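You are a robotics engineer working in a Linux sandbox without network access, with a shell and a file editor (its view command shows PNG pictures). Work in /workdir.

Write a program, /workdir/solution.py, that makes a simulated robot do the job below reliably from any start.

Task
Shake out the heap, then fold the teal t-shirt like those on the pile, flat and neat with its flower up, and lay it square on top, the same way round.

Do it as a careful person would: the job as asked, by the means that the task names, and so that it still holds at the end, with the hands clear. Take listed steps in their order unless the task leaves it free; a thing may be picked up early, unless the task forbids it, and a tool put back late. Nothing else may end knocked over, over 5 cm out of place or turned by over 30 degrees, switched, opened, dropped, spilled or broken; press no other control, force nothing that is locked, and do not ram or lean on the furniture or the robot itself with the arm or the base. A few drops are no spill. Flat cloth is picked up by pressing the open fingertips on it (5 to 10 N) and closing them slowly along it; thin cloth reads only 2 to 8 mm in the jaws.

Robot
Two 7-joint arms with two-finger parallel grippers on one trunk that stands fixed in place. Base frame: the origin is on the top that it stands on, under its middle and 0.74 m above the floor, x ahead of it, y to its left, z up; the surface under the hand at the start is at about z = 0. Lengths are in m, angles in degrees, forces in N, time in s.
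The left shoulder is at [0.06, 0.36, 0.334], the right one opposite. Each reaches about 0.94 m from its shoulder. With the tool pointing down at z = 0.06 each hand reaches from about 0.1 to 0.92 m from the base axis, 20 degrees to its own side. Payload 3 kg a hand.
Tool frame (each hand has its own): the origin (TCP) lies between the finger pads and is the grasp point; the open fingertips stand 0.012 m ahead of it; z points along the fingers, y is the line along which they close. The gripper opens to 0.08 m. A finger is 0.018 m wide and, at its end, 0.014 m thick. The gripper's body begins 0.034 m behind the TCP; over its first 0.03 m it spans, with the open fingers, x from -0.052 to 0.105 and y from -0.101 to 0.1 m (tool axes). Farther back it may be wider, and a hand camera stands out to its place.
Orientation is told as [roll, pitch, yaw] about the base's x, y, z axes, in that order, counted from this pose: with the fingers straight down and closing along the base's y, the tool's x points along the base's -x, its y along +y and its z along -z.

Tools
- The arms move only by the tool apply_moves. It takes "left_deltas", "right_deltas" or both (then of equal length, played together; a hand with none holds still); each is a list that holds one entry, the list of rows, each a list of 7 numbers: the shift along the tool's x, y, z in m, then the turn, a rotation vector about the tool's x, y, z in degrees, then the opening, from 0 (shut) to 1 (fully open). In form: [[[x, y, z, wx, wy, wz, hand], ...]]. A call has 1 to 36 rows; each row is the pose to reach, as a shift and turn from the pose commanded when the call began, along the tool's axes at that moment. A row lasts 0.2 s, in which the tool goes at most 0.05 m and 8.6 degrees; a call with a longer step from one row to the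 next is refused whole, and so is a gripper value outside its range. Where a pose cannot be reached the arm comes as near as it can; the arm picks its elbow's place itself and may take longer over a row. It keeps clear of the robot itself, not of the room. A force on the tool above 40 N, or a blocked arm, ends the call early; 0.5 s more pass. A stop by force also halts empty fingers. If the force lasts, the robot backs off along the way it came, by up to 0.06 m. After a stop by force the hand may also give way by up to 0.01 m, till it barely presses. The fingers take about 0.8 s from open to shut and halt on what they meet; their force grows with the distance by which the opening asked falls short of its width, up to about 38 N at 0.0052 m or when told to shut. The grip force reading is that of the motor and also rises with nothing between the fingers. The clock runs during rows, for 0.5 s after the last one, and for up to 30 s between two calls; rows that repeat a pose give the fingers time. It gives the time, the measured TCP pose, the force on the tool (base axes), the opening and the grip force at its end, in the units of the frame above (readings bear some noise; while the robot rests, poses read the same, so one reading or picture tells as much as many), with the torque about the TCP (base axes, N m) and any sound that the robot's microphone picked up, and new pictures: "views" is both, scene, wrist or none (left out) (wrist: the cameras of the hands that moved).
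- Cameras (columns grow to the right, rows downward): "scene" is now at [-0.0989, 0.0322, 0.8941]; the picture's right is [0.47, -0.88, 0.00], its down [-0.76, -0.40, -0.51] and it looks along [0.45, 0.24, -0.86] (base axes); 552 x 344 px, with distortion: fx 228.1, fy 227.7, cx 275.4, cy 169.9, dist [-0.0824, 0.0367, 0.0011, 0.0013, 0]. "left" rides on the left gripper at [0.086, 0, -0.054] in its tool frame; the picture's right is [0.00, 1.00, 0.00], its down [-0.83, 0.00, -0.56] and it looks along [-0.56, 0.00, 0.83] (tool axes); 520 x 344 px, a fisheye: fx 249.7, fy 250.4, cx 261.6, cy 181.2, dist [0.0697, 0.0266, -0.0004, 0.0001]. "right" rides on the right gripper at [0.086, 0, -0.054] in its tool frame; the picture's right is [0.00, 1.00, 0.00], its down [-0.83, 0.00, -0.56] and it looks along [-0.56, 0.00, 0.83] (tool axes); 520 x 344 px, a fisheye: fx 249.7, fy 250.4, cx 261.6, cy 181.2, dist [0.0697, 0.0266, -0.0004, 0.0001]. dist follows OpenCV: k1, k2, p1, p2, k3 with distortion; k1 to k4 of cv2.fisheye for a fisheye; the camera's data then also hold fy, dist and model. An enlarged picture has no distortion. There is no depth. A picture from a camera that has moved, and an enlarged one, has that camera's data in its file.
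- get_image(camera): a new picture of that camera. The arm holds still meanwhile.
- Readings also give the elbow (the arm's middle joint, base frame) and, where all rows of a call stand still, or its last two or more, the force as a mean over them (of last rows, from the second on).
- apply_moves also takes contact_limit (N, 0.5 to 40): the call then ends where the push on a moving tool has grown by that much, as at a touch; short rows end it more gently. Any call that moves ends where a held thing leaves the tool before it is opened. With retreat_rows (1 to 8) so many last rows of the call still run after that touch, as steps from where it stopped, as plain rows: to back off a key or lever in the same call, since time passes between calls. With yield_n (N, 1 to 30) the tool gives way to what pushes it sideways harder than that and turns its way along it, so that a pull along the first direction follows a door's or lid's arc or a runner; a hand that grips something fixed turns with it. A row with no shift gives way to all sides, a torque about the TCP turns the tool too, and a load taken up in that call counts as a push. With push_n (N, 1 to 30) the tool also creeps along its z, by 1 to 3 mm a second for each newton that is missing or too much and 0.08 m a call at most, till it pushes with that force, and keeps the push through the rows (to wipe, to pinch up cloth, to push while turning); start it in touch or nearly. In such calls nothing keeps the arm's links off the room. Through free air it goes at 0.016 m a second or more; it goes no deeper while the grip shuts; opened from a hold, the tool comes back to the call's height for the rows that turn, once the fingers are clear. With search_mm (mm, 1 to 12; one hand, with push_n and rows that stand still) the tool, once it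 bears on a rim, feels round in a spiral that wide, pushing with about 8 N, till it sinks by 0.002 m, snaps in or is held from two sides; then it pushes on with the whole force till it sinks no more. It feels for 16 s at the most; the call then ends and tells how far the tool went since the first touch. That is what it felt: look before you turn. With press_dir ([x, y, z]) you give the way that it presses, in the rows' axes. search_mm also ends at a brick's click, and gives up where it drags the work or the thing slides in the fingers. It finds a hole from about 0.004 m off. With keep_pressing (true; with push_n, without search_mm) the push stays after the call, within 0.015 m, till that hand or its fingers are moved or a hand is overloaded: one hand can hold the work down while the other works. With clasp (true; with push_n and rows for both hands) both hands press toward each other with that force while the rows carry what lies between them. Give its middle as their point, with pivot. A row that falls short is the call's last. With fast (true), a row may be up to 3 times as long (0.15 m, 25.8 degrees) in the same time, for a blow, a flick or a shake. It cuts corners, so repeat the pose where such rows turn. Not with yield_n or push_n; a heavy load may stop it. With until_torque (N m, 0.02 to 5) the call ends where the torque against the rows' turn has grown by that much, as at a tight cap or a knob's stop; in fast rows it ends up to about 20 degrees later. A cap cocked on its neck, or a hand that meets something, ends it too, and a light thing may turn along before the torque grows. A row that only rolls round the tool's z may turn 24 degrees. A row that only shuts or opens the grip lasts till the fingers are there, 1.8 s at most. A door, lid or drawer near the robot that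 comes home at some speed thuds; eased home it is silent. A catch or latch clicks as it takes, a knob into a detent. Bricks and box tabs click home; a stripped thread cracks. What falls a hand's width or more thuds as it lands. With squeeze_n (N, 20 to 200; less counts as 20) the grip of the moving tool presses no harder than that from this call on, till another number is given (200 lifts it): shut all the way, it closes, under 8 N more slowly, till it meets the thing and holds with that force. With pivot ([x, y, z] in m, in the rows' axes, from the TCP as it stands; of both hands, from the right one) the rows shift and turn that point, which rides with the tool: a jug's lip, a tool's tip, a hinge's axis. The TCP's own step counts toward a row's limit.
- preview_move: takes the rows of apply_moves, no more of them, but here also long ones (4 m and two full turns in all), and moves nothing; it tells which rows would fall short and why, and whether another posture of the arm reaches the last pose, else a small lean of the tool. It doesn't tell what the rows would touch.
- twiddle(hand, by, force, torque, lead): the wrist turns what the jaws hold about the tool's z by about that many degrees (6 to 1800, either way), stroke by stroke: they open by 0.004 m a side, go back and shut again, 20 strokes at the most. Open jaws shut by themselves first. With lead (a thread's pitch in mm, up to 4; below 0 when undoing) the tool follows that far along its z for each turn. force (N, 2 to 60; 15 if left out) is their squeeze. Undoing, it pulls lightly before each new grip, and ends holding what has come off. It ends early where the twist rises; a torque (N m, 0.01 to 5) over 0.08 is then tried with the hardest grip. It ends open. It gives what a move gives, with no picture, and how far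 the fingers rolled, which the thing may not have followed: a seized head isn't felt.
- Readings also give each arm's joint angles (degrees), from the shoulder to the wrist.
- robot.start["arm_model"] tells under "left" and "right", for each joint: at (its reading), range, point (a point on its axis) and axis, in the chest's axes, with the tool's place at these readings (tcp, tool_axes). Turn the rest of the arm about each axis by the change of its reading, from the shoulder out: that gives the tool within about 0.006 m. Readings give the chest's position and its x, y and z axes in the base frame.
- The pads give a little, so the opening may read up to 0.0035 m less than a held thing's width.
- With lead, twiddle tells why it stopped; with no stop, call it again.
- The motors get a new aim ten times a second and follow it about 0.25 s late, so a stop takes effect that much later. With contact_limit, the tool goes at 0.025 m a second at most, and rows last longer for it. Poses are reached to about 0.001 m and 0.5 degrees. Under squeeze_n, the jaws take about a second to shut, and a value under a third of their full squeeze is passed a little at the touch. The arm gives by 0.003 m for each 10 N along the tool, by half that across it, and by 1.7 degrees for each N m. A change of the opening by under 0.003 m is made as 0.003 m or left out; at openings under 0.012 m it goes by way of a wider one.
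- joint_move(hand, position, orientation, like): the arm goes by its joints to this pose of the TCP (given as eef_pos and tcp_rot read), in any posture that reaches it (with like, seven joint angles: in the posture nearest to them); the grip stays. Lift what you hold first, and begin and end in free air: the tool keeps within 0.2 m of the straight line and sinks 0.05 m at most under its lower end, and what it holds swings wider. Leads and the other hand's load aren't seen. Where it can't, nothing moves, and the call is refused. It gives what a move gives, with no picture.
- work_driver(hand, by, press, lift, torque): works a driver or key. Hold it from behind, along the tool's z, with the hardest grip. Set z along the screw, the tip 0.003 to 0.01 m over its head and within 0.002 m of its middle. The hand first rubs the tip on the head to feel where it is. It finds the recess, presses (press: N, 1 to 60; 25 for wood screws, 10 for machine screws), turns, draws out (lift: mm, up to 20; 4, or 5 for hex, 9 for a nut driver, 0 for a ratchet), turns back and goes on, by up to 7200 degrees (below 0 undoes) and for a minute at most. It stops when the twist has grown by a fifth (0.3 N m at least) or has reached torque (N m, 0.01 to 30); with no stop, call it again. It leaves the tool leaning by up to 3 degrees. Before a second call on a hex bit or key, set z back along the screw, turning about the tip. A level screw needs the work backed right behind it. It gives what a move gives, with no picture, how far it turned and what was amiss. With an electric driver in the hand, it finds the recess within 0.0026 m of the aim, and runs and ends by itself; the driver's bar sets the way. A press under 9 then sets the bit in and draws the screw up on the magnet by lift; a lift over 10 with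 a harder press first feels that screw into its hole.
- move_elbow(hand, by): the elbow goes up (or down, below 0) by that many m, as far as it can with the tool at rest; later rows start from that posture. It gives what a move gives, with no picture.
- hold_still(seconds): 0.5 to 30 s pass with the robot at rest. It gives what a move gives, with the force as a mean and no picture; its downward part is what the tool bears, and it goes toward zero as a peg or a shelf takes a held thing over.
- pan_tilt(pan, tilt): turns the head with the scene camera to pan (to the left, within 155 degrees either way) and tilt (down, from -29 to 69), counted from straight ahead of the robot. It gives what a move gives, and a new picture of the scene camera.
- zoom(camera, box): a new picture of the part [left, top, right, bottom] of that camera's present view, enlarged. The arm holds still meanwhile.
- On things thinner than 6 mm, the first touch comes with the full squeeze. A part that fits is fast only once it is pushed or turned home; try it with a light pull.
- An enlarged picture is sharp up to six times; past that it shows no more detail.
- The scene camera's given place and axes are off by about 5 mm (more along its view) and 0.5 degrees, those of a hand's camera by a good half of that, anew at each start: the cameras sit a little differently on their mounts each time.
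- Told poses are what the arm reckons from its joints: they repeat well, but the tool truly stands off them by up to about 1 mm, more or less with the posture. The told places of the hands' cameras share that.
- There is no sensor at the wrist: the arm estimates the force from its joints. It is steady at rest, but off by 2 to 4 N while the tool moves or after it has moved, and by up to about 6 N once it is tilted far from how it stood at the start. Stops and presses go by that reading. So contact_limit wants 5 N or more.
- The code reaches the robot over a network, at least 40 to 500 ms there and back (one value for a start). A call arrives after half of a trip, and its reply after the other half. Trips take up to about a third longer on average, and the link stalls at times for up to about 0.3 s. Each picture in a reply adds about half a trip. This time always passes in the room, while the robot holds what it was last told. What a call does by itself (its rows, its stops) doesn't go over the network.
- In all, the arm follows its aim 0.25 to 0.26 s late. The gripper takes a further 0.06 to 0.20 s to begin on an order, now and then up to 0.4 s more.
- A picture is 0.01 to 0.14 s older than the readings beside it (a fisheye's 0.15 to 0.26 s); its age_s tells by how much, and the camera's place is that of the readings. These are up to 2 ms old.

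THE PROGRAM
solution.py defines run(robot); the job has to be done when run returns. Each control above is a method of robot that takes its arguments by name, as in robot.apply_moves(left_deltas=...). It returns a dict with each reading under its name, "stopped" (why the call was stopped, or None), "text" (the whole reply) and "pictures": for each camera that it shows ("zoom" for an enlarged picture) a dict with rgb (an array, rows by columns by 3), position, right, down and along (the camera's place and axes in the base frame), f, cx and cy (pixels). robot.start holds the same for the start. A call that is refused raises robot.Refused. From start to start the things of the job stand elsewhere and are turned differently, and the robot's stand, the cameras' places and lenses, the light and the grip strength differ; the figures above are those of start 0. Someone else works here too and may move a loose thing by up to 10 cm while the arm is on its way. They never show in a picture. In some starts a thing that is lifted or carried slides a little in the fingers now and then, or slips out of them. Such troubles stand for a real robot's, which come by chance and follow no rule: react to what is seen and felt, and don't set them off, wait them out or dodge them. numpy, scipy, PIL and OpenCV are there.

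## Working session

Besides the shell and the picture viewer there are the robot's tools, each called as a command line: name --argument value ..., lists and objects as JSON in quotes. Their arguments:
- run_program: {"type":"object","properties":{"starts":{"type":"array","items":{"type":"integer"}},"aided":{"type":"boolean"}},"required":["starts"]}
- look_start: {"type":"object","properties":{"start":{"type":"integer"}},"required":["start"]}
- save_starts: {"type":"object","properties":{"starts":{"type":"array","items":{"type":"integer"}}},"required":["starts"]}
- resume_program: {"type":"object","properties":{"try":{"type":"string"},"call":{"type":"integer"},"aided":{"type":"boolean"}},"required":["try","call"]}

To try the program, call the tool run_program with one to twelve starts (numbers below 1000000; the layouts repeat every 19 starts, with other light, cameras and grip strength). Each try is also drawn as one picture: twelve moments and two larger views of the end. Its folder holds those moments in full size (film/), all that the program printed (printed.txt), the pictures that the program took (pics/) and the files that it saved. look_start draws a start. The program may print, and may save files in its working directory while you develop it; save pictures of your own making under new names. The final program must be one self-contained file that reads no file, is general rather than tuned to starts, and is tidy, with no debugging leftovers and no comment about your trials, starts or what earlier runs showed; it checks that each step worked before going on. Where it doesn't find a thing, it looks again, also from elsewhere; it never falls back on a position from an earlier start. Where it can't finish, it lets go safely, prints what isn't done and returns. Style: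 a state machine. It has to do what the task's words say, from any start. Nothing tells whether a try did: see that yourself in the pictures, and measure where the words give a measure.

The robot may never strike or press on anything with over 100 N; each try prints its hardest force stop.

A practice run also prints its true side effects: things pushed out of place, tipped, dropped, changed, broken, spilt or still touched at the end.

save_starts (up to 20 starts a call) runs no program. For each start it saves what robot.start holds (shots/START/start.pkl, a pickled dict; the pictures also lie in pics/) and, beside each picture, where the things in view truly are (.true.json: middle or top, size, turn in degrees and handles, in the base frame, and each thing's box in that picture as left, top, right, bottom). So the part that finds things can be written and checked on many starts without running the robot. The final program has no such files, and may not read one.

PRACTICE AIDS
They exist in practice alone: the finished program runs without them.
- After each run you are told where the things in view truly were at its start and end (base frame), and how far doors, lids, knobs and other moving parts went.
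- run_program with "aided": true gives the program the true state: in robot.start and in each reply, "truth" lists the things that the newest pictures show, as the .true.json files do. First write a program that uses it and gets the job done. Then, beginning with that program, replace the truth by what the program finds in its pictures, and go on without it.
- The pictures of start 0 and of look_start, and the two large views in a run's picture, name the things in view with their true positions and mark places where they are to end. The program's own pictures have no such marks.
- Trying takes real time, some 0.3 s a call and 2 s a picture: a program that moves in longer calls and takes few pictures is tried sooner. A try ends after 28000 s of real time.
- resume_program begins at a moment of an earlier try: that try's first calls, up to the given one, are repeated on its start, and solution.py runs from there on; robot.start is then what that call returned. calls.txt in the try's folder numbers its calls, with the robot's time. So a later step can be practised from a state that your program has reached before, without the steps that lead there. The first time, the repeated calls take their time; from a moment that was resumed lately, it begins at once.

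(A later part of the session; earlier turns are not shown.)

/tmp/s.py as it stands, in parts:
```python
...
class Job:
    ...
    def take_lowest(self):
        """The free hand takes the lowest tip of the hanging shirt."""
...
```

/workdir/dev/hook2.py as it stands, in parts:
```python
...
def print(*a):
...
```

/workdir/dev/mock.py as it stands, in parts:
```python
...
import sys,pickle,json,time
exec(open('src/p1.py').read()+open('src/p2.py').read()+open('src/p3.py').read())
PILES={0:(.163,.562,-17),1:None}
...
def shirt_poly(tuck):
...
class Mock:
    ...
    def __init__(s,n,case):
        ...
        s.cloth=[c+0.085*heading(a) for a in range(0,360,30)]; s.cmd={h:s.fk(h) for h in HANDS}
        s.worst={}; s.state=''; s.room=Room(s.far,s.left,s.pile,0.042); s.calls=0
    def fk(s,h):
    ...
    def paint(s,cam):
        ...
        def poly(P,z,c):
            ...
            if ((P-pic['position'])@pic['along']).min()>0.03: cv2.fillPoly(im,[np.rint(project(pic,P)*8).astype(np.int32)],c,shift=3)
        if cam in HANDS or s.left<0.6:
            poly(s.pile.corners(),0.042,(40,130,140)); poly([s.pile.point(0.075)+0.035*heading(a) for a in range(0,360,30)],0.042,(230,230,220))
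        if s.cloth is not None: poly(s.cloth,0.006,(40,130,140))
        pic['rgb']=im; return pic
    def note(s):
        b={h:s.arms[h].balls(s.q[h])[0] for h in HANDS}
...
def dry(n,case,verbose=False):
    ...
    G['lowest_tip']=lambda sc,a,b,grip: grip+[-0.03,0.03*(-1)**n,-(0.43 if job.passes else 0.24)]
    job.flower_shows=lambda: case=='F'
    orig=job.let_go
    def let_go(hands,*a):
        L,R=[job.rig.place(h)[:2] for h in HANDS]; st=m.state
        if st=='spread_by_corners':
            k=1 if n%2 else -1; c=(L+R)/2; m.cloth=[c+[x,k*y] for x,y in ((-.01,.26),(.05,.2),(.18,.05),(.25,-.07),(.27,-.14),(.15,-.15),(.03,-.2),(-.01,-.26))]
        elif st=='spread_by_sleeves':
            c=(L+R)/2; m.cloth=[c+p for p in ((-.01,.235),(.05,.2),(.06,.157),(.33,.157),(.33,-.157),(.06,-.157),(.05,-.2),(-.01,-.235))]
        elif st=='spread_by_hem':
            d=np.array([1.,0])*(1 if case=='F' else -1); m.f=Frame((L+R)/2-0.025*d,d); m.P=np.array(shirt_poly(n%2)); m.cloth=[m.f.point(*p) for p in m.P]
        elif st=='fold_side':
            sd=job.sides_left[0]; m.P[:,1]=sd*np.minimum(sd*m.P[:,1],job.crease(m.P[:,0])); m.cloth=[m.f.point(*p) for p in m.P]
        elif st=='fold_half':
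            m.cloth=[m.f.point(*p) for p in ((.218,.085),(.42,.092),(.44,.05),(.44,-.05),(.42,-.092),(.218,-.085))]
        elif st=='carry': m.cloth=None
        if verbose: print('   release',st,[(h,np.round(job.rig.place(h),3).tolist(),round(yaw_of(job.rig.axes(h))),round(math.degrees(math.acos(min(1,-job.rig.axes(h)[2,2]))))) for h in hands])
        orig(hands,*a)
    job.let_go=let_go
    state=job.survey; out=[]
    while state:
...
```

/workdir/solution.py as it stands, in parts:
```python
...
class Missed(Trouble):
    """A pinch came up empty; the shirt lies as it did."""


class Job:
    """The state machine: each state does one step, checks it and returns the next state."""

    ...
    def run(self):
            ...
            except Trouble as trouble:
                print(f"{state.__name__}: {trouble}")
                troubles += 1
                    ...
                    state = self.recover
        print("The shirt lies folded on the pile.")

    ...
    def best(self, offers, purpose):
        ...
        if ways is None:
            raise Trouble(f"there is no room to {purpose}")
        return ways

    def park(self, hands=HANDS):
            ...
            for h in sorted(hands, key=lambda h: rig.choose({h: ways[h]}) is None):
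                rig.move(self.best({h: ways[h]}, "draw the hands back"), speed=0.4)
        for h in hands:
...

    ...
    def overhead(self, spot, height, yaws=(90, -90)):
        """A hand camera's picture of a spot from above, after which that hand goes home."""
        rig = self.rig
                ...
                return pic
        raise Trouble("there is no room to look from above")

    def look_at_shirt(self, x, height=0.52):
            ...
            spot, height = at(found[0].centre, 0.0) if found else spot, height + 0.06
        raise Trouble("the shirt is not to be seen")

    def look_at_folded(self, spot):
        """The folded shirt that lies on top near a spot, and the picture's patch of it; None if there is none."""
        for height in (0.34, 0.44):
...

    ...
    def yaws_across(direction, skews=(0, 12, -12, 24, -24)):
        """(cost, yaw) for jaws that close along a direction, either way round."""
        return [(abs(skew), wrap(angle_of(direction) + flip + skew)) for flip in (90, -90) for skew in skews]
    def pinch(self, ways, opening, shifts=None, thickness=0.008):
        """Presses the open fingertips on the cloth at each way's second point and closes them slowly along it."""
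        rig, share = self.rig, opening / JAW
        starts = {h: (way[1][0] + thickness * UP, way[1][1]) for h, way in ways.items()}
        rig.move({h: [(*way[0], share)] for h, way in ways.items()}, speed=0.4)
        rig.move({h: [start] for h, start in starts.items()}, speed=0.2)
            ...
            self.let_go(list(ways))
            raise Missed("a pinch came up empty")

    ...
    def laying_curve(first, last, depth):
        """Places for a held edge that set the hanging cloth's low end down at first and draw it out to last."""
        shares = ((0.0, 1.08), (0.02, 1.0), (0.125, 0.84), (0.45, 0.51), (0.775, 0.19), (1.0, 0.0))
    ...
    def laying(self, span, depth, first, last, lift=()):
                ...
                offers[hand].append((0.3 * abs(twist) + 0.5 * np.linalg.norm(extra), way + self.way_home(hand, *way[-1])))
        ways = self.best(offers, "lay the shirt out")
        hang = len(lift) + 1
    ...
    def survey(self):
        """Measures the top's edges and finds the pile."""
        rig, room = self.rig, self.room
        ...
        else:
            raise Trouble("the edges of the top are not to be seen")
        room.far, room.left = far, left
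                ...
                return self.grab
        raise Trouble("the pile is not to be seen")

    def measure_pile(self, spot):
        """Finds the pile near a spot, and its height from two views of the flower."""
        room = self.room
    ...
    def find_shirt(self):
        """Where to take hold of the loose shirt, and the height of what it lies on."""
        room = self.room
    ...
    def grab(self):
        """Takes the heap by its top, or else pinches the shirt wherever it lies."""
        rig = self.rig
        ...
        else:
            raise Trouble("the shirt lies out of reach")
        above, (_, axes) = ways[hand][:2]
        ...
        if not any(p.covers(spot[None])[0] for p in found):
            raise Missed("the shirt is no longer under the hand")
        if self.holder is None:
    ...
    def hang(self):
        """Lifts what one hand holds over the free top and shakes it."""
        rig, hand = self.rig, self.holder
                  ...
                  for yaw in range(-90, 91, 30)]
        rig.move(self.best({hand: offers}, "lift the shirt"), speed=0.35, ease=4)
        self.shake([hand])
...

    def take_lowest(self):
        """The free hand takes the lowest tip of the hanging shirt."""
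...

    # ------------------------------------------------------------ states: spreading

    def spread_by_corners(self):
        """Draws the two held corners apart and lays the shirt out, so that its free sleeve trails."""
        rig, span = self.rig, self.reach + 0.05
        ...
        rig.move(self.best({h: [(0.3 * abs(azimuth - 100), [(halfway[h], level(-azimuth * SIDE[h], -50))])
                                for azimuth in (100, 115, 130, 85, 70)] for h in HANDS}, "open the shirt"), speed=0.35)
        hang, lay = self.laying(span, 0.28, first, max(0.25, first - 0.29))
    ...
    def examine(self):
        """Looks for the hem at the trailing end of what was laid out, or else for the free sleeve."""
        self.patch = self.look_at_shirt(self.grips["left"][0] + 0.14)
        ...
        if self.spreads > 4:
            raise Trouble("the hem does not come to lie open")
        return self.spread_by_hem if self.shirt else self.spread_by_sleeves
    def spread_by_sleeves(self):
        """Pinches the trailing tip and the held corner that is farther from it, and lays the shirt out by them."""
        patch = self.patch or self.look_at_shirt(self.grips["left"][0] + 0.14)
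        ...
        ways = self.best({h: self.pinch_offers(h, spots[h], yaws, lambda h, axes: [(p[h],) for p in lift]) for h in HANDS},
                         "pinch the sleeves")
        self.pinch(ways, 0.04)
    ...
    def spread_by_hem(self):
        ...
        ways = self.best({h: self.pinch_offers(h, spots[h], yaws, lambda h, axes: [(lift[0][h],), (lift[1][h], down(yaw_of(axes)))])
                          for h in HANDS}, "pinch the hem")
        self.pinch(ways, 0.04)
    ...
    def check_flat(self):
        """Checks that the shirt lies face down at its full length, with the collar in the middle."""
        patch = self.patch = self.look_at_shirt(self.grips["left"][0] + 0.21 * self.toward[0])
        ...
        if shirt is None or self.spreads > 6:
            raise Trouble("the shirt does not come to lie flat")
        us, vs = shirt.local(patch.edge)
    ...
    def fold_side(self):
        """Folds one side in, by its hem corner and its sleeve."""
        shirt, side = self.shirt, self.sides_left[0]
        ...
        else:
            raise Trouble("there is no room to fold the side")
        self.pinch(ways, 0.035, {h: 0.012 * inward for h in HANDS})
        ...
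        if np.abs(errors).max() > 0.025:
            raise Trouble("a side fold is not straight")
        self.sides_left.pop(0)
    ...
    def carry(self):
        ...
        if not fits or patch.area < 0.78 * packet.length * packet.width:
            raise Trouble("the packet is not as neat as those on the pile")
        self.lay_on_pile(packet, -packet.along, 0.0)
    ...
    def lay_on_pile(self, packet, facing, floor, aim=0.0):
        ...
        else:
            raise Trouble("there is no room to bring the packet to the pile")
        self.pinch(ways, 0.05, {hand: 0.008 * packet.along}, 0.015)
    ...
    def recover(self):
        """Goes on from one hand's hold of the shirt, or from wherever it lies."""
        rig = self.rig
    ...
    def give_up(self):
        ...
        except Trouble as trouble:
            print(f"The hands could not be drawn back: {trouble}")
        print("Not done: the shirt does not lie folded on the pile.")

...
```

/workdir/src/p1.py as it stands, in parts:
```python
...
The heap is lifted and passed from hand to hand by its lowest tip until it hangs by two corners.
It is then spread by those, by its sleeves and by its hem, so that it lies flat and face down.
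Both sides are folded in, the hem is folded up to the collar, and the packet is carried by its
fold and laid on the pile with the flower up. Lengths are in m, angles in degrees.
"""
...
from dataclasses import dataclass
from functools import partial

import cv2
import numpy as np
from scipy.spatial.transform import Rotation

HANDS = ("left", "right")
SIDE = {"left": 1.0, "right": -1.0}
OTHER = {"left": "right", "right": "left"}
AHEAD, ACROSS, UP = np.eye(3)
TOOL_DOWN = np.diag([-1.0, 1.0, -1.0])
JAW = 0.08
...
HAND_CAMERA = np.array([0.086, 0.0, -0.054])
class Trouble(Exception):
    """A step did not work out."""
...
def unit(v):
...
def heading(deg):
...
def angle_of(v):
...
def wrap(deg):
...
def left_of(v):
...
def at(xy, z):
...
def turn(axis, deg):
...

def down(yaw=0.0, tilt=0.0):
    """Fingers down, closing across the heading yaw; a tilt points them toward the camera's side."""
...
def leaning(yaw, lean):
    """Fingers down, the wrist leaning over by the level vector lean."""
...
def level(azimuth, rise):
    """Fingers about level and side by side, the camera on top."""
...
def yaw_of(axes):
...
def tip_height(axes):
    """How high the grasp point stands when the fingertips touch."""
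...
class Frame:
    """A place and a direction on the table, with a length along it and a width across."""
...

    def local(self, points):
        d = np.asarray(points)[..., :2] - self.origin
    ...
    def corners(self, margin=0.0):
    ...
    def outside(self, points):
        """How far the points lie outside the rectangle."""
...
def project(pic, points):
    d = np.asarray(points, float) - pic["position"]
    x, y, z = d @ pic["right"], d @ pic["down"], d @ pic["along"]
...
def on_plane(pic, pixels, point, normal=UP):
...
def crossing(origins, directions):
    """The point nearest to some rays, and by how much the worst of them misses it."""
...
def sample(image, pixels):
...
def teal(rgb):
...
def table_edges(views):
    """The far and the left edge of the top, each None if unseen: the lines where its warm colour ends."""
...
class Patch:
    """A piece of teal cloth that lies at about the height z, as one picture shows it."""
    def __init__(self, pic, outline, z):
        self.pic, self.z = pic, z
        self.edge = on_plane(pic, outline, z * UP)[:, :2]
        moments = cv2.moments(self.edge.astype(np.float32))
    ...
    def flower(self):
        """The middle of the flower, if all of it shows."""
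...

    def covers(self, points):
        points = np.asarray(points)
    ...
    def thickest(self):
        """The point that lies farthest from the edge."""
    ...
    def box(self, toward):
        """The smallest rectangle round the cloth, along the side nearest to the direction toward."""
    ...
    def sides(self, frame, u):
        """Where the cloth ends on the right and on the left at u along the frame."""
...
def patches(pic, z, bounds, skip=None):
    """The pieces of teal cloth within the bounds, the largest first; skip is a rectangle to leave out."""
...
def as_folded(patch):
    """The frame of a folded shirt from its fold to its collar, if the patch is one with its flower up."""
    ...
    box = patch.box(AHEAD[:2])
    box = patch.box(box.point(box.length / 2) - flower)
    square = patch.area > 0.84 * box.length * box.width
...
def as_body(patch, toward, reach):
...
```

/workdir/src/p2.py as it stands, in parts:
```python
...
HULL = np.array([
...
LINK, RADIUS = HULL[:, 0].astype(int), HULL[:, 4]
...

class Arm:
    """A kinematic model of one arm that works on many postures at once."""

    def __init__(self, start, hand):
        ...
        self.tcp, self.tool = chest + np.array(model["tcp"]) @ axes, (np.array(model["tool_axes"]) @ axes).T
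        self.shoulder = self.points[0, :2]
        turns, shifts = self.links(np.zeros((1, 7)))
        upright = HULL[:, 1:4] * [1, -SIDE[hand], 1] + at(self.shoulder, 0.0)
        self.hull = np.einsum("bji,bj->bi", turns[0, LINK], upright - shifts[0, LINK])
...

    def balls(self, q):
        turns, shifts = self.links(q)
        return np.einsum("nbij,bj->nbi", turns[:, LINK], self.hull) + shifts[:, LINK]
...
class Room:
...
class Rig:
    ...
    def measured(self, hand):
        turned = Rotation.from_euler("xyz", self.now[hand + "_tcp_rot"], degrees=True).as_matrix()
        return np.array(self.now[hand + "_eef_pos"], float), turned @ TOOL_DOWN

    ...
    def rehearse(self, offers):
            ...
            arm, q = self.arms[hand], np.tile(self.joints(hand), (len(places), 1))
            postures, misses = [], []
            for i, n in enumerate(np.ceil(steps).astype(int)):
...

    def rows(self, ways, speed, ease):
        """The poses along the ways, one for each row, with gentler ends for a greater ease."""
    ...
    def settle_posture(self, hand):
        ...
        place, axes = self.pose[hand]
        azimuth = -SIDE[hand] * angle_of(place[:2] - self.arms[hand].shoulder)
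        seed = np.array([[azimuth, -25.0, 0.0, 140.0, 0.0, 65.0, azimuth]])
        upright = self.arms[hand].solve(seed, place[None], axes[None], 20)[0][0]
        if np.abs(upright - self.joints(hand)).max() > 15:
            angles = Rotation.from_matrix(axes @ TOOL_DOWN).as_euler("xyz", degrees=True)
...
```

View /workdir/pics/m.png

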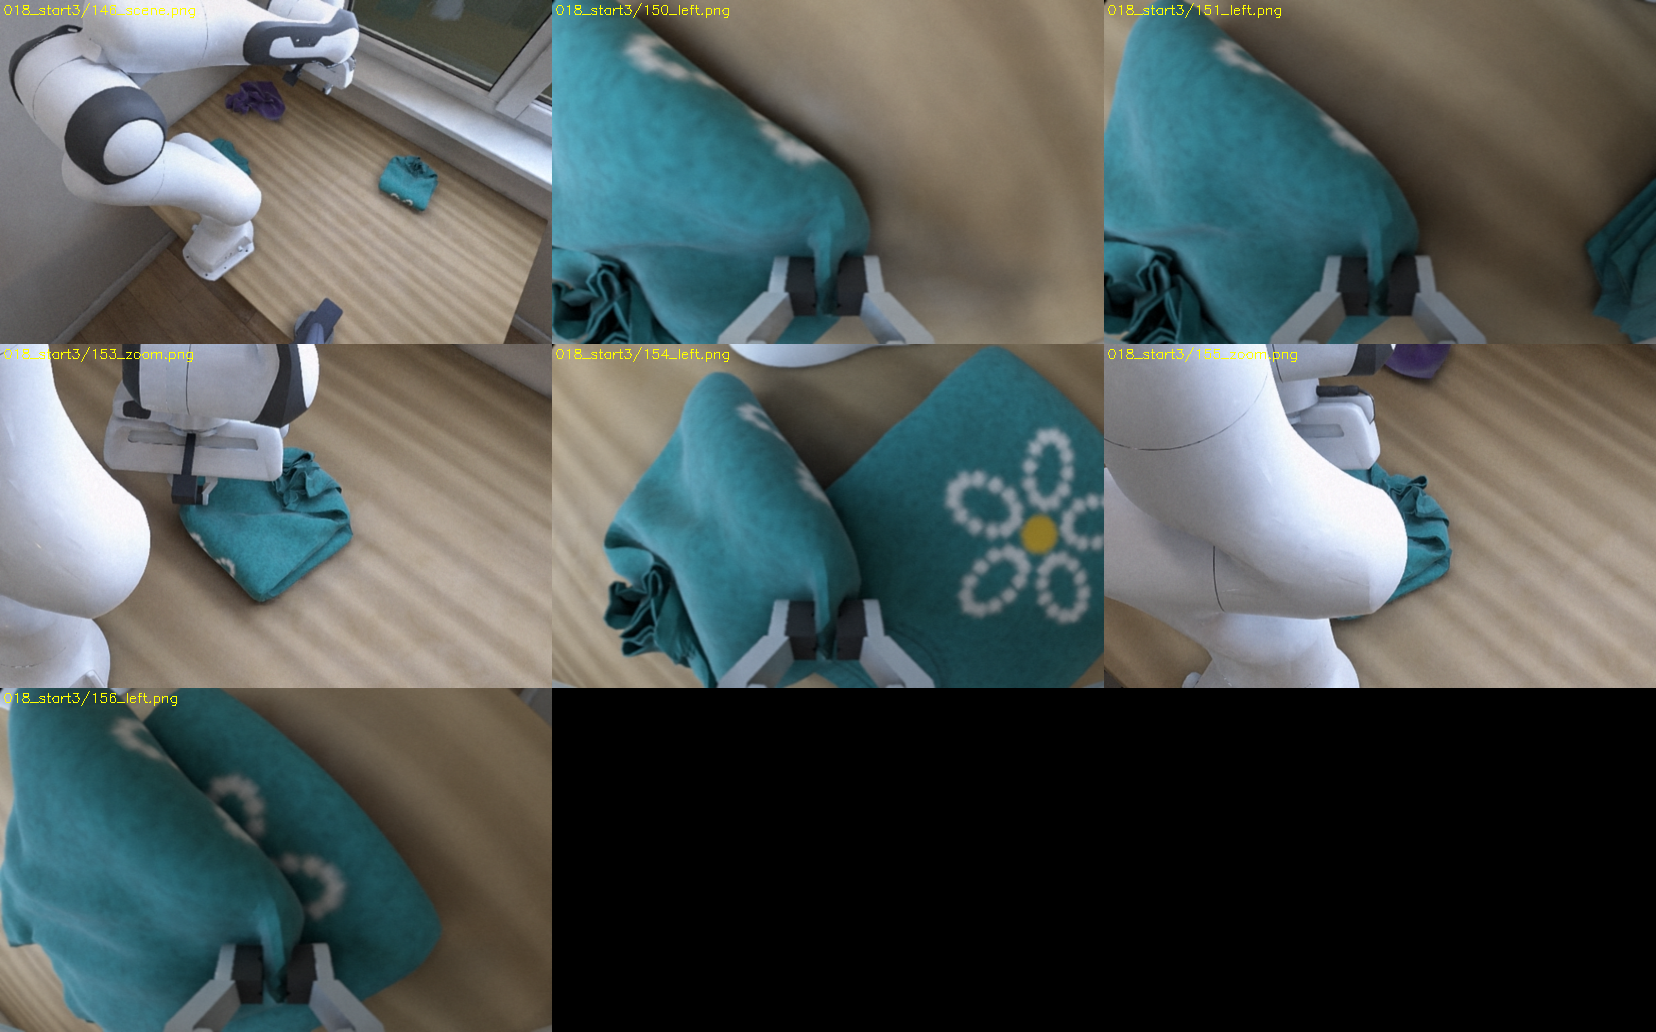

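```bash
cd /workdir; cp -r src src_v1; python3 - <<'EOF'
import re
p=open('src/p2.py').read()

p=p.replace('''    def balls(self, q):
''','''    def tool_at(self, q):
        turns, shifts = self.links(q)
        return list(zip(turns[:, 7] @ self.tcp + shifts[:, 7], turns[:, 7] @ self.tool))

    def upright(self, place, axes):
        """The posture with the elbow on top that reaches a pose."""
        azimuth = -self.side * angle_of(place[:2] - self.shoulder)
        return self.solve(np.array([[azimuth, -25.0, 0.0, 140.0, 0.0, 65.0, azimuth]]), place[None], axes[None], 20)[0][0]

    def balls(self, q):
''')
p=p.replace('''        self.shoulder = self.points[0, :2]
''','''        self.shoulder, self.side = self.points[0, :2], SIDE[hand]
''').replace("[1, -SIDE[hand], 1] + at(self.shoulder","[1, -self.side, 1] + at(self.shoulder")

a=p.index('            postures, misses = [], []'); b=p.index('    def rows(self')
p=p[:a]+'''            postures, misses = [q], [np.zeros(len(q))]
            for i, n in enumerate(np.ceil(steps).astype(int)):
                for s in np.arange(1, n + 1) / n:
                    q, miss = arm.solve(q, (1 - s) * places[:, i] + s * places[:, i + 1],
                                        axes[:, i] @ Rotation.from_rotvec(s * spins[:, i]).as_matrix())
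                    postures.append(q)
                    misses.append(miss)
            q = np.stack(postures, 1)
            balls = arm.balls(q.reshape(-1, 7)).reshape(len(q), -1, len(HULL), 3)
            rooms = np.array([self.room.to_walls(balls) - 0.015,
                              gap(balls[:, :, WRIST], RADIUS[WRIST], balls[:, :, TRUNK], RADIUS[TRUNK]) - 0.02,
                              gap(balls[:, :, WRIST], RADIUS[WRIST], MAST[:, :3], MAST[:, 3]) - 0.01,
                              3 * self.room.to_ground(balls), 0.05 - 15 * np.stack(misses, 1)])
            lacking = np.minimum(rooms[..., :1] - 0.002, 0)
            travel = np.minimum(q - arm.low, arm.high - q)[:, 1:].min((1, 2))
            results[hand] = balls, (rooms - lacking)[..., 1:].min((0, 2)), 2 * np.maximum(12 - travel, 0)
        return results

    def choose(self, offers):
        """Of the (cost, way) offered for each hand, the cheapest ways that leave room; None if there are none."""
        results = self.rehearse({h: [way for _, way in o] for h, o in offers.items()})
        picks, costs, hulls = [], [], []
        for hand, (balls, room, strain) in results.items():
            cost = np.zeros(1)
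            if hand in offers:
                cost = np.array([c for c, _ in offers[hand]]) + strain + crowding(room, 0.02)
            picks.append([i for i in np.argsort(cost)[:120] if cost[i] < math.inf])
            costs.append(cost[picks[-1]])
            hulls.append(balls[picks[-1]])
        if not all(picks):
            return None
        left, right = hulls
        wanted = min(0.03, gap(left[0, 0], RADIUS, right[0, 0], RADIUS) - 0.004)
        costs, extra, seen = costs[0][:, None] + costs[1], 0.0, set()
        while (costs + extra).min() < math.inf:
            i, j = np.unravel_index(np.argmin(costs + extra), costs.shape)
            moment = 1 + np.argmin(gap(left[i, 1:], RADIUS, right[j, 1:], RADIUS))
            if moment in seen:
                return {h: offers[h][pick[k]][1] for h, pick, k in zip(HANDS, picks, (i, j)) if h in offers}
            seen.add(moment)
            rooms = np.array([gap(hull, RADIUS, right[:, moment], RADIUS) for hull in left[:, moment]])
            extra = np.maximum(extra, crowding(rooms - wanted, 0.025))
        return None

    def safe(self, ways):
        results = self.rehearse({h: [way] for h, way in ways.items()})
        between = gap(results["left"][0][0], RADIUS, results["right"][0][0], RADIUS)
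        return between.min() > min(0.012, between[0] - 0.006) and all(results[h][1][0] > -0.015 for h in ways)

'''+p[b:]
p=p.replace('''class Arm:
''','''def crowding(room, plenty):
    """The cost of having less room than plenty; having none is out of the question."""
    return np.where(room < 0, math.inf, 600 * np.maximum(plenty - room, 0))


class Arm:
''')
a=p.index('        azimuth = -SIDE[hand] * angle_of(place[:2] - self.arms'); b=p.index('        if np.abs(upright - self.joints')
p=p[:a]+'        upright = self.arms[hand].upright(place, axes)\n'+p[b:]
open('src/p2.py','w').write(p)

p=open('src/p1.py').read()
p=p.replace('''It is then spread by those, by its sleeves and by its hem, so that it lies flat and face down.
Both sides are folded in, the hem is folded up to the collar, and the packet is carried by its
fold and laid on the pile with the flower up. Lengths are in m, angles in degrees.''','''It is then spread by those, by its sleeves and by its hem, so that it lies flat and face down with
its collar toward the robot. Both sides are folded in, the collar end is folded over the hem, and
the packet is drawn onto the pile by a corner. Lengths are in m, angles in degrees.''')
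p=p.replace('''def down(yaw=0.0''','''def turned(v, deg):
    return v * math.cos(math.radians(deg)) + left_of(v) * math.sin(math.radians(deg))


def blend(a, b, share):
    return a @ Rotation.from_rotvec(share * Rotation.from_matrix(a.T @ b).as_rotvec()).as_matrix()


def down(yaw=0.0''')
p=p.replace('''    def local(self, points):''','''    def middle(self):
        return self.point(self.length / 2)

    def moved(self, pivot, to, spin):
        """The rectangle once its point pivot has gone to a place and it has turned about that."""
        return Frame(to + turned(self.origin - pivot, spin), turned(self.along, spin), self.length, self.width)

    def local(self, points):''')
p=p.replace('''    def covers(self, points):''','''    def flowers(self):
        """The middle of each flower that shows whole, and the heading of one of its five petals."""
        points = on_plane(self.pic, self.flower_pixels, self.z * UP)[:, :2] if len(self.flower_pixels) else []
        found, share = [], self.flower_area / max(len(points), 1)
        while len(points) * share > 0.0006:
            middle = points[np.argmax((cdist(points[::5], points) < 0.045).sum(1)) * 5]
            for _ in range(4):
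                near = np.linalg.norm(points - middle, axis=1) < 0.055
                middle = points[near].mean(0)
            offsets = (points[near] - middle) @ [1, 1j]
            petals = np.sum(np.abs(offsets) ** 3 * np.exp(5j * np.angle(offsets))) / np.sum(np.abs(offsets) ** 3)
            if near.sum() * share > 0.0006 and abs(petals) > 0.15:
                found.append((middle, np.angle(petals, deg=True) / 5))
            points = points[~near]
        return found

    def covers(self, points):''')
p=p.replace("from scipy.spatial.transform","from scipy.spatial.distance import cdist\nfrom scipy.spatial.transform")
p=p.replace("box.point(box.length / 2) - flower","box.middle() - flower")
open('src/p1.py','w').write(p)
p=open('src/p2.py').read()
p=p.replace('''        turned = Rotation.from_euler("xyz", self.now[hand + "_tcp_rot"], degrees=True).as_matrix()
        return np.array(self.now[hand + "_eef_pos"], float), turned @ TOOL_DOWN''','''        rotation = Rotation.from_euler("xyz", self.now[hand + "_tcp_rot"], degrees=True).as_matrix()
        return np.array(self.now[hand + "_eef_pos"], float), rotation @ TOOL_DOWN''')
open('src/p2.py','w').write(p)
EOF
cat > src/p3.py <<'EOF'


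# ---------------------------------------------------------------- ways for the cloth

def laying_curve(first, last, depth):
    """Places for a held edge that set the hanging cloth's low end down at first and draw it out to last."""
    shares = ((0.0, 1.08), (0.02, 1.0), (0.125, 0.84), (0.45, 0.51), (0.775, 0.19), (1.0, 0.0))
    return [at(first + along * (last - first), 0.025 + high * (depth - 0.025)) for along, high in shares]


def flap_arc(start, end):
    """Places for a held edge that turn a flap over from start to end."""
    top = 0.35 * np.linalg.norm(end - start)
    return [at(start + (0.5 - 0.5 * math.cos(math.pi * s)) * (end - start),
               0.014 + 0.011 * s + top * abs(math.sin(math.pi * s)) ** 0.8) for s in (0.15, 0.3, 0.5, 0.7, 0.85, 1.0)]


def towing_track(packet, goal, u, v, posts):
    """A cost, and the (place, spin) for the point u, v of a packet that draw it to the goal, clear of the posts.

    A flat thing that is drawn by one point follows like a trailer: a point behind its middle does not slide sideways.
    """
    lever = math.hypot(u - packet.length / 2, v)
    drawbar = lever + (packet.length ** 2 + packet.width ** 2) / (12 * lever)
    grips = [f.point(u, v) for f in (packet, goal)]
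    first, last = (unit(grip - f.middle()) for grip, f in zip(grips, (packet, goal)))
    a, b = grips[0] - drawbar * first, grips[1] - drawbar * last
    s, far, tracks = np.linspace(0, 1, 13)[:, None], np.linalg.norm(b - a), []
    for lead, trail in itertools.product((0.2, 0.3, 0.4, 0.5), repeat=2):
        knots = np.array([a, a + lead * far * first, b - trail * far * last, b])
        axles = np.hstack([(1 - s) ** 3, 3 * s * (1 - s) ** 2, 3 * s * s * (1 - s), s ** 3]) @ knots
        bars = np.array([unit(d) for d in np.hstack([(1 - s) ** 2, 2 * s * (1 - s), s * s]) @ np.diff(knots, axis=0)])
        places = axles + drawbar * bars
        spins = [wrap(angle_of(bar) - angle_of(first)) for bar in bars]
        steering = max(abs(wrap(angle_of(step) - angle_of(bar)))
                       for step, bar in zip(np.diff(places, axis=0), bars[1:] + bars[:-1]))
        room = min(packet.moved(grips[0], place, spin).outside(posts).min() for place, spin in zip(places, spins))
        tracks.append((steering + 1000 * max(0.0, 0.095 - room), list(zip(places, spins))[1:]))
    return min(tracks, key=lambda track: track[0])


# ---------------------------------------------------------------- the job

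BODY_LENGTH = 0.44
SLEEVE_SPAN = 0.41
PACKET_HEIGHT = 0.02
LEANS = [np.zeros(2)] + [size * heading(way) for size in (12, 24) for way in range(0, 360, 45)]
ALL_YAWS = range(-150, 181, 30)


class Missed(Trouble):
    """A pinch came up empty; the shirt lies as it did."""


class Job:
    """The state machine: each state does one step, checks it and returns the next state."""

    def __init__(self, robot):
        self.rig = Rig(robot)
        self.room = self.rig.room
        self.middle = self.reach = 0.0
        self.holder = self.grips = None
        self.passes = self.spreads = self.tows = 0
        self.shirt = self.patch = self.packet = self.flower = None
        self.sides_left = []

    def run(self):
        state, troubles, misses = self.survey, 0, 0
        while state:
            try:
                state, misses = state(), 0
            except Trouble as trouble:
                print(f"{state.__name__}: {trouble}")
                troubles += 1
                if troubles > 12:
                    return self.give_up()
                misses += 1
                if not isinstance(trouble, Missed) or misses > 2:
                    state = self.recover
        print("The shirt lies folded on the pile.")

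    # ------------------------------------------------------------ ways and looks

    def home(self, hand):
        return np.array([0.42, 0.36 * SIDE[hand] + (self.middle if hand == "right" else 0.0), 0.36]), down()

    @staticmethod
    def backed_off(place, axes):
        return place - 0.07 * axes[:, 2], axes

    def lean(self, hand, place):
        """How the wrist has to lean at a place: out near the shoulder, and back near the far edge."""
        out = place[:2] - self.rig.arms[hand].shoulder
        lean = unit(out) * np.interp(np.linalg.norm(out), [0.15, 0.2, 0.27, 0.34, 0.72, 0.86], [42, 33, 18, 0, 0, -22])
        return lean - np.interp(self.room.far - place[0], [0.05, 0.21], [32, 0]) * AHEAD[:2]

    def best(self, offers, purpose):
        ways = self.rig.choose(offers)
        if ways is None:
            raise Trouble(f"there is no room to {purpose}")
        return ways

    def ways_home(self, hand):
        """Offers of ways to the home pose: first clear of the spot, then straight or as the joints would go."""
        arm, (place, axes), home = self.rig.arms[hand], self.rig.pose[hand], self.home(hand)
        rise = 0.05 * UP * (place[2] < 0.13)
        out = at(unit(place[:2] - arm.shoulder), 0.0)
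        shares = np.array([0.25, 0.5, 0.75])
        offers = []
        for shift in (0 * UP, 0.1 * UP, -0.1 * AHEAD, 0.12 * UP - 0.08 * AHEAD, 0.08 * (UP + out), 0.25 * UP,
                      0.12 * SIDE[hand] * ACROSS, 0.12 * (SIDE[hand] * ACROSS - AHEAD), 0.15 * (UP + out)):
            clear = place + rise + shift
            joints = arm.solve(self.rig.joints(hand)[None], clear[None], axes[None], 20)[0][0]
            swing = arm.tool_at(np.outer(1 - shares, joints) + np.outer(shares, arm.upright(*home)))
            straight = [(clear + s * (home[0] - clear), blend(axes, home[1], s)) for s in shares]
            mixed = [(p, r) for (p, _), (_, r) in zip(straight, swing)]
            offers += [(cost + 100 * np.linalg.norm(shift), [(clear,), *way, (*home, 1.0)])
                       for cost, way in ((0, straight), (3, mixed), (6, swing))]
        return offers

    def park(self, hands=HANDS):
        rig = self.rig
        ways = {h: self.ways_home(h) for h in hands if np.linalg.norm(rig.place(h) - self.home(h)[0]) > 0.01}
        together = ways and rig.choose(ways)
        if together:
            rig.move(together, speed=0.4)
        else:
            for h in sorted(ways, key=lambda h: rig.choose({h: ways[h]}) is None):
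                rig.move(self.best({h: ways[h]}, "draw the hands back"), speed=0.4)
        for h in ways:
            rig.settle_posture(h)

    def overhead(self, spot, height, yaws=(90, -90)):
        """A hand camera's picture of a spot from above, after which that hand goes home."""
        rig = self.rig
        for hand in sorted(HANDS, key=lambda h: abs(np.linalg.norm(spot[:2] - rig.arms[h].shoulder) - 0.45)):
            offers = []
            for yaw, tilt in itertools.product(yaws, (22, 10, 34, 46, -2)):
                axes = down(yaw, tilt)
                sight = axes @ turn(ACROSS, -22)[:, 2]
                place = spot + sight * height / sight[2] - axes @ HAND_CAMERA
                offers.append((abs(tilt - 22) + 0.02 * abs(yaw + 45 * SIDE[hand]), [(place, axes, 1.0), self.home(hand)]))
            way = rig.choose({hand: offers})
            if way:
                rig.move({hand: way[hand][:1]}, speed=0.4, rest=1)
                pic = rig.picture(hand)
                self.park([hand])
                return pic
        raise Trouble("there is no room to look from above")

    def look_at_shirt(self, spot, height=0.52, yaws=(90, -90), z=0.006):
        """The shirt as it lies on the free top, about a spot."""
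        for _ in range(2):
            found = patches(self.overhead(at(spot, 0.0), height, yaws), z, self.room.bounds(), self.room.pile)
            if found and found[0].whole:
                return found[0]
            spot, height = found[0].centre if found else spot, height + 0.06
        raise Trouble("the shirt is not to be seen")

    def look_at_folded(self, spot):
        """The folded shirt that lies on top near a spot, and the picture's patch of it; None if there is none."""
        for height in (0.34, 0.44):
            for patch in patches(self.overhead(spot, height, ALL_YAWS), spot[2], self.room.bounds()):
                if np.linalg.norm(patch.centre - spot[:2]) < 0.25 and as_folded(patch):
                    return as_folded(patch), patch
        return None

    def seen(self, spot):
        """The newest picture's patch of the shirt if nothing has been done to it since, or else a new one."""
        patch, self.patch = self.patch or self.look_at_shirt(spot), None
        return patch

    # ------------------------------------------------------------ pinching and laying

    def pinch_offer(self, cost, spot, axes, onward, floor=0.0):
        """An offer of a way down to a pinch, on by some places or poses, and back off."""
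        low = at(spot, floor + tip_height(axes)), axes
        way = [self.backed_off(*low), low] + [point if isinstance(point, tuple) else (point, axes) for point in onward]
        return cost, way + [self.backed_off(*way[-1])]

    @staticmethod
    def attitudes(yaws, tilts=(0, 10, -10, 20, -20, 30, 40)):
        """(cost, axes) for each (cost, yaw), tilted as need be."""
        return [(cost + 0.5 * abs(tilt), down(yaw, tilt)) for (cost, yaw), tilt in itertools.product(yaws, tilts)]

    @staticmethod
    def yaws_across(direction, skews=(0, 12, -12, 24, -24)):
        """(cost, yaw) for jaws that close along a direction, either way round."""
        return [(abs(skew), wrap(angle_of(direction) + flip + skew)) for flip in (90, -90) for skew in skews]

    def scoops(self, out, roll):
        """(cost, axes) for jaws that close over an edge that faces the way out, with the outer finger lower."""
        return [(cost, turn(at(left_of(out), 0.0), roll) @ axes)
                for cost, axes in self.attitudes(self.yaws_across(out, [0]), (0, 15, -15, 30, 45))]

    def pinch(self, ways, opening, inward=None, thickness=0.008):
        """Presses the open fingertips on the cloth at each way's second point and closes them slowly along it.

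        At an edge the hand follows the closing jaws inward, so that the outer finger scoops the edge up.
        """
        rig, share = self.rig, opening / JAW
        starts = {h: (p + thickness * r[:, 2] / r[2, 2], r) for h, (_, (p, r), *_) in ways.items()}
        rig.move({h: [(*way[0], share)] for h, way in ways.items()}, speed=0.4)
        rig.move({h: [start] for h, start in starts.items()}, speed=0.2)
        paths = {}
        for hand, (place, axes) in starts.items():
            shift = 0.001 * axes[:, 0]
            if inward is not None:
                shift = 0.012 * at(unit(axes[:2, 1] * (axes[:2, 1] @ inward)), 0.0)
            closing = [(place + shift * min(1, k / 4) + 0.0003 * (k % 2) * axes[:, 0], axes, max(0.0, share * (1 - k / 4)))
                       for k in range(1, 7)]
            paths[hand] = [(place, axes, share)] * 6 + closing
        rig.play(paths, push_n=7)
        if not all(rig.holds(h) for h in ways):
            self.let_go(list(ways))
            raise Missed("a pinch came up empty")

    def let_go(self, hands, opening=0.028, sweep=None):
        """Opens the jaws, brushes the freed edge on by the step sweep, and draws the hands back."""
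        rig = self.rig
        rig.set_jaws(hands, opening)
        ends = {h: rig.place(h) + (0.0 if sweep is None else at(sweep, 0.0)) for h in hands}
        rig.move({h: [(end,), self.backed_off(end, rig.axes(h))] for h, end in ends.items()}, speed=0.2)
        self.park(hands)

    def laying(self, apart, depth, first, last, lift=(), spin=0.0):
        """The hands' ways to hang the cloth over first and to lay it out to last.

        They go there by the places in lift and turn by spin; apart is the step from the right hand to the left.
        """
        offers = {}
        for hand in HANDS:
            aside, held = SIDE[hand] * apart / 2, self.rig.axes(hand)
            curve = laying_curve(first + aside, last + aside, depth)
            offers[hand] = []
            for twist, extra in itertools.product((0, 25, -25, 50, -50, 80, -80), LEANS):
                way = [(p, leaning(yaw_of(held) + spin + twist, self.lean(hand, p) + extra)) for p in curve]
                way[:0] = [(p[hand], blend(held, way[0][1], k / len(lift))) for k, p in enumerate(lift)]
                offers[hand].append((0.3 * abs(twist) + 0.5 * np.linalg.norm(extra), way + [self.backed_off(*way[-1])]))
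        ways = self.best(offers, "lay the shirt out")
        hang = len(lift) + 1
        return {h: w[:hang] for h, w in ways.items()}, {h: w[hang:-1] for h, w in ways.items()}

    def lay(self, ways):
        self.rig.move(ways, speed=0.2, ease=3)
        self.grips = {h: self.rig.place(h)[:2] for h in HANDS}
        self.let_go(HANDS, 0.04)

    def shake(self, hands):
        rig = self.rig
        rises = (-0.08, -0.08, 0.0, 0.0, -0.08, -0.08, 0.0, 0.0)
        rig.play({h: [(rig.place(h) + rise * UP, rig.axes(h), 0.0) for rise in rises] for h in hands}, fast=True)

    def on_axis(self, x):
        """The spot x ahead in the middle of the free top."""
        return np.array([x, self.middle])

    @staticmethod
    def pair(centre, apart, z):
        return {h: at(centre + SIDE[h] * apart / 2, z) for h in HANDS}

    # ------------------------------------------------------------ states: finding things

    def survey(self):
        """Measures the top's edges and finds the pile."""
        rig, room = self.rig, self.room
        self.park()
        views = []
        for pan, tilt in ((45, 58), (0, 62), (25, 45), (-35, 62), (70, 62)):
            views.append(rig.head_view(pan, tilt))
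            far, left = table_edges(views)
            if left and len(views) > 1:
                break
        else:
            raise Trouble("the edges of the top are not to be seen")
        room.far, room.left = far, left
        seen = [p for pic in views for p in patches(pic, 0.04, room.bounds())]
        seen.sort(key=lambda p: (as_folded(p) is None, -p.centre[1]))
        spots = [p.centre for p in seen if as_folded(p)][:1]
        if not spots and left > 0.65:
            spots.append(np.array([0.2, 0.55]))
        for spot in spots + [p.centre for p in seen] + [np.array([0.45, y]) for y in np.arange(-0.4, left - 0.15, 0.3)]:
            if self.measure_pile(spot):
                self.middle = min(0.0, room.pile.corners()[:, 1].min() - 0.215)
                return self.grab
        raise Trouble("the pile is not to be seen")

    def measure_pile(self, spot):
        """Finds the pile near a spot, and its height from two views of the flower."""
        room = self.room
        found = self.look_at_folded(at(spot, room.pile_top or 0.04))
        if found and not room.pile_top:
            top = self.flower_height(found[1])
            if top is None:
                return False
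            room.pile_top = top
            found = self.look_at_folded(at(found[1].centre, top))
        if found:
            room.pile = found[0]
        return bool(found)

    def flower_height(self, patch):
        first = patch.pic
        out = unit(patch.centre - first["position"][:2] + 0.03 * AHEAD[:2])
        for shift in (0.13 * AHEAD[:2], -0.13 * out, 0.13 * left_of(out), -0.13 * left_of(out)):
            second = self.look_at_folded(at(patch.centre + shift, patch.z))
            if second and np.linalg.norm(second[1].pic["position"] - first["position"]) > 0.08:
                views = patch, second[1]
                origins = [p.pic["position"] for p in views]
                point, miss = crossing(origins, [unit(at(p.flower(), p.z) - o) for p, o in zip(views, origins)])
                if miss < 0.008 and 0.005 < point[2] < 0.15:
                    return point[2]
        return None

    def find_shirt(self):
        """Where to take hold of the loose shirt, and the height of what it lies on."""
        room = self.room
        for pan, tilt in ((0, 62), (45, 58), (-40, 62)):
            found = patches(self.rig.head_view(pan, tilt), 0.03, room.bounds(), room.pile)
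            if found and found[0].area > 0.005:
                break
        for spot in [p.centre for p in found[:1]] + [room.pile.middle(), self.on_axis(0.4)]:
            found = patches(self.overhead(at(spot, 0.03), 0.42, ALL_YAWS), 0.03, room.bounds(), room.pile)
            if found and found[0].area > 0.003:
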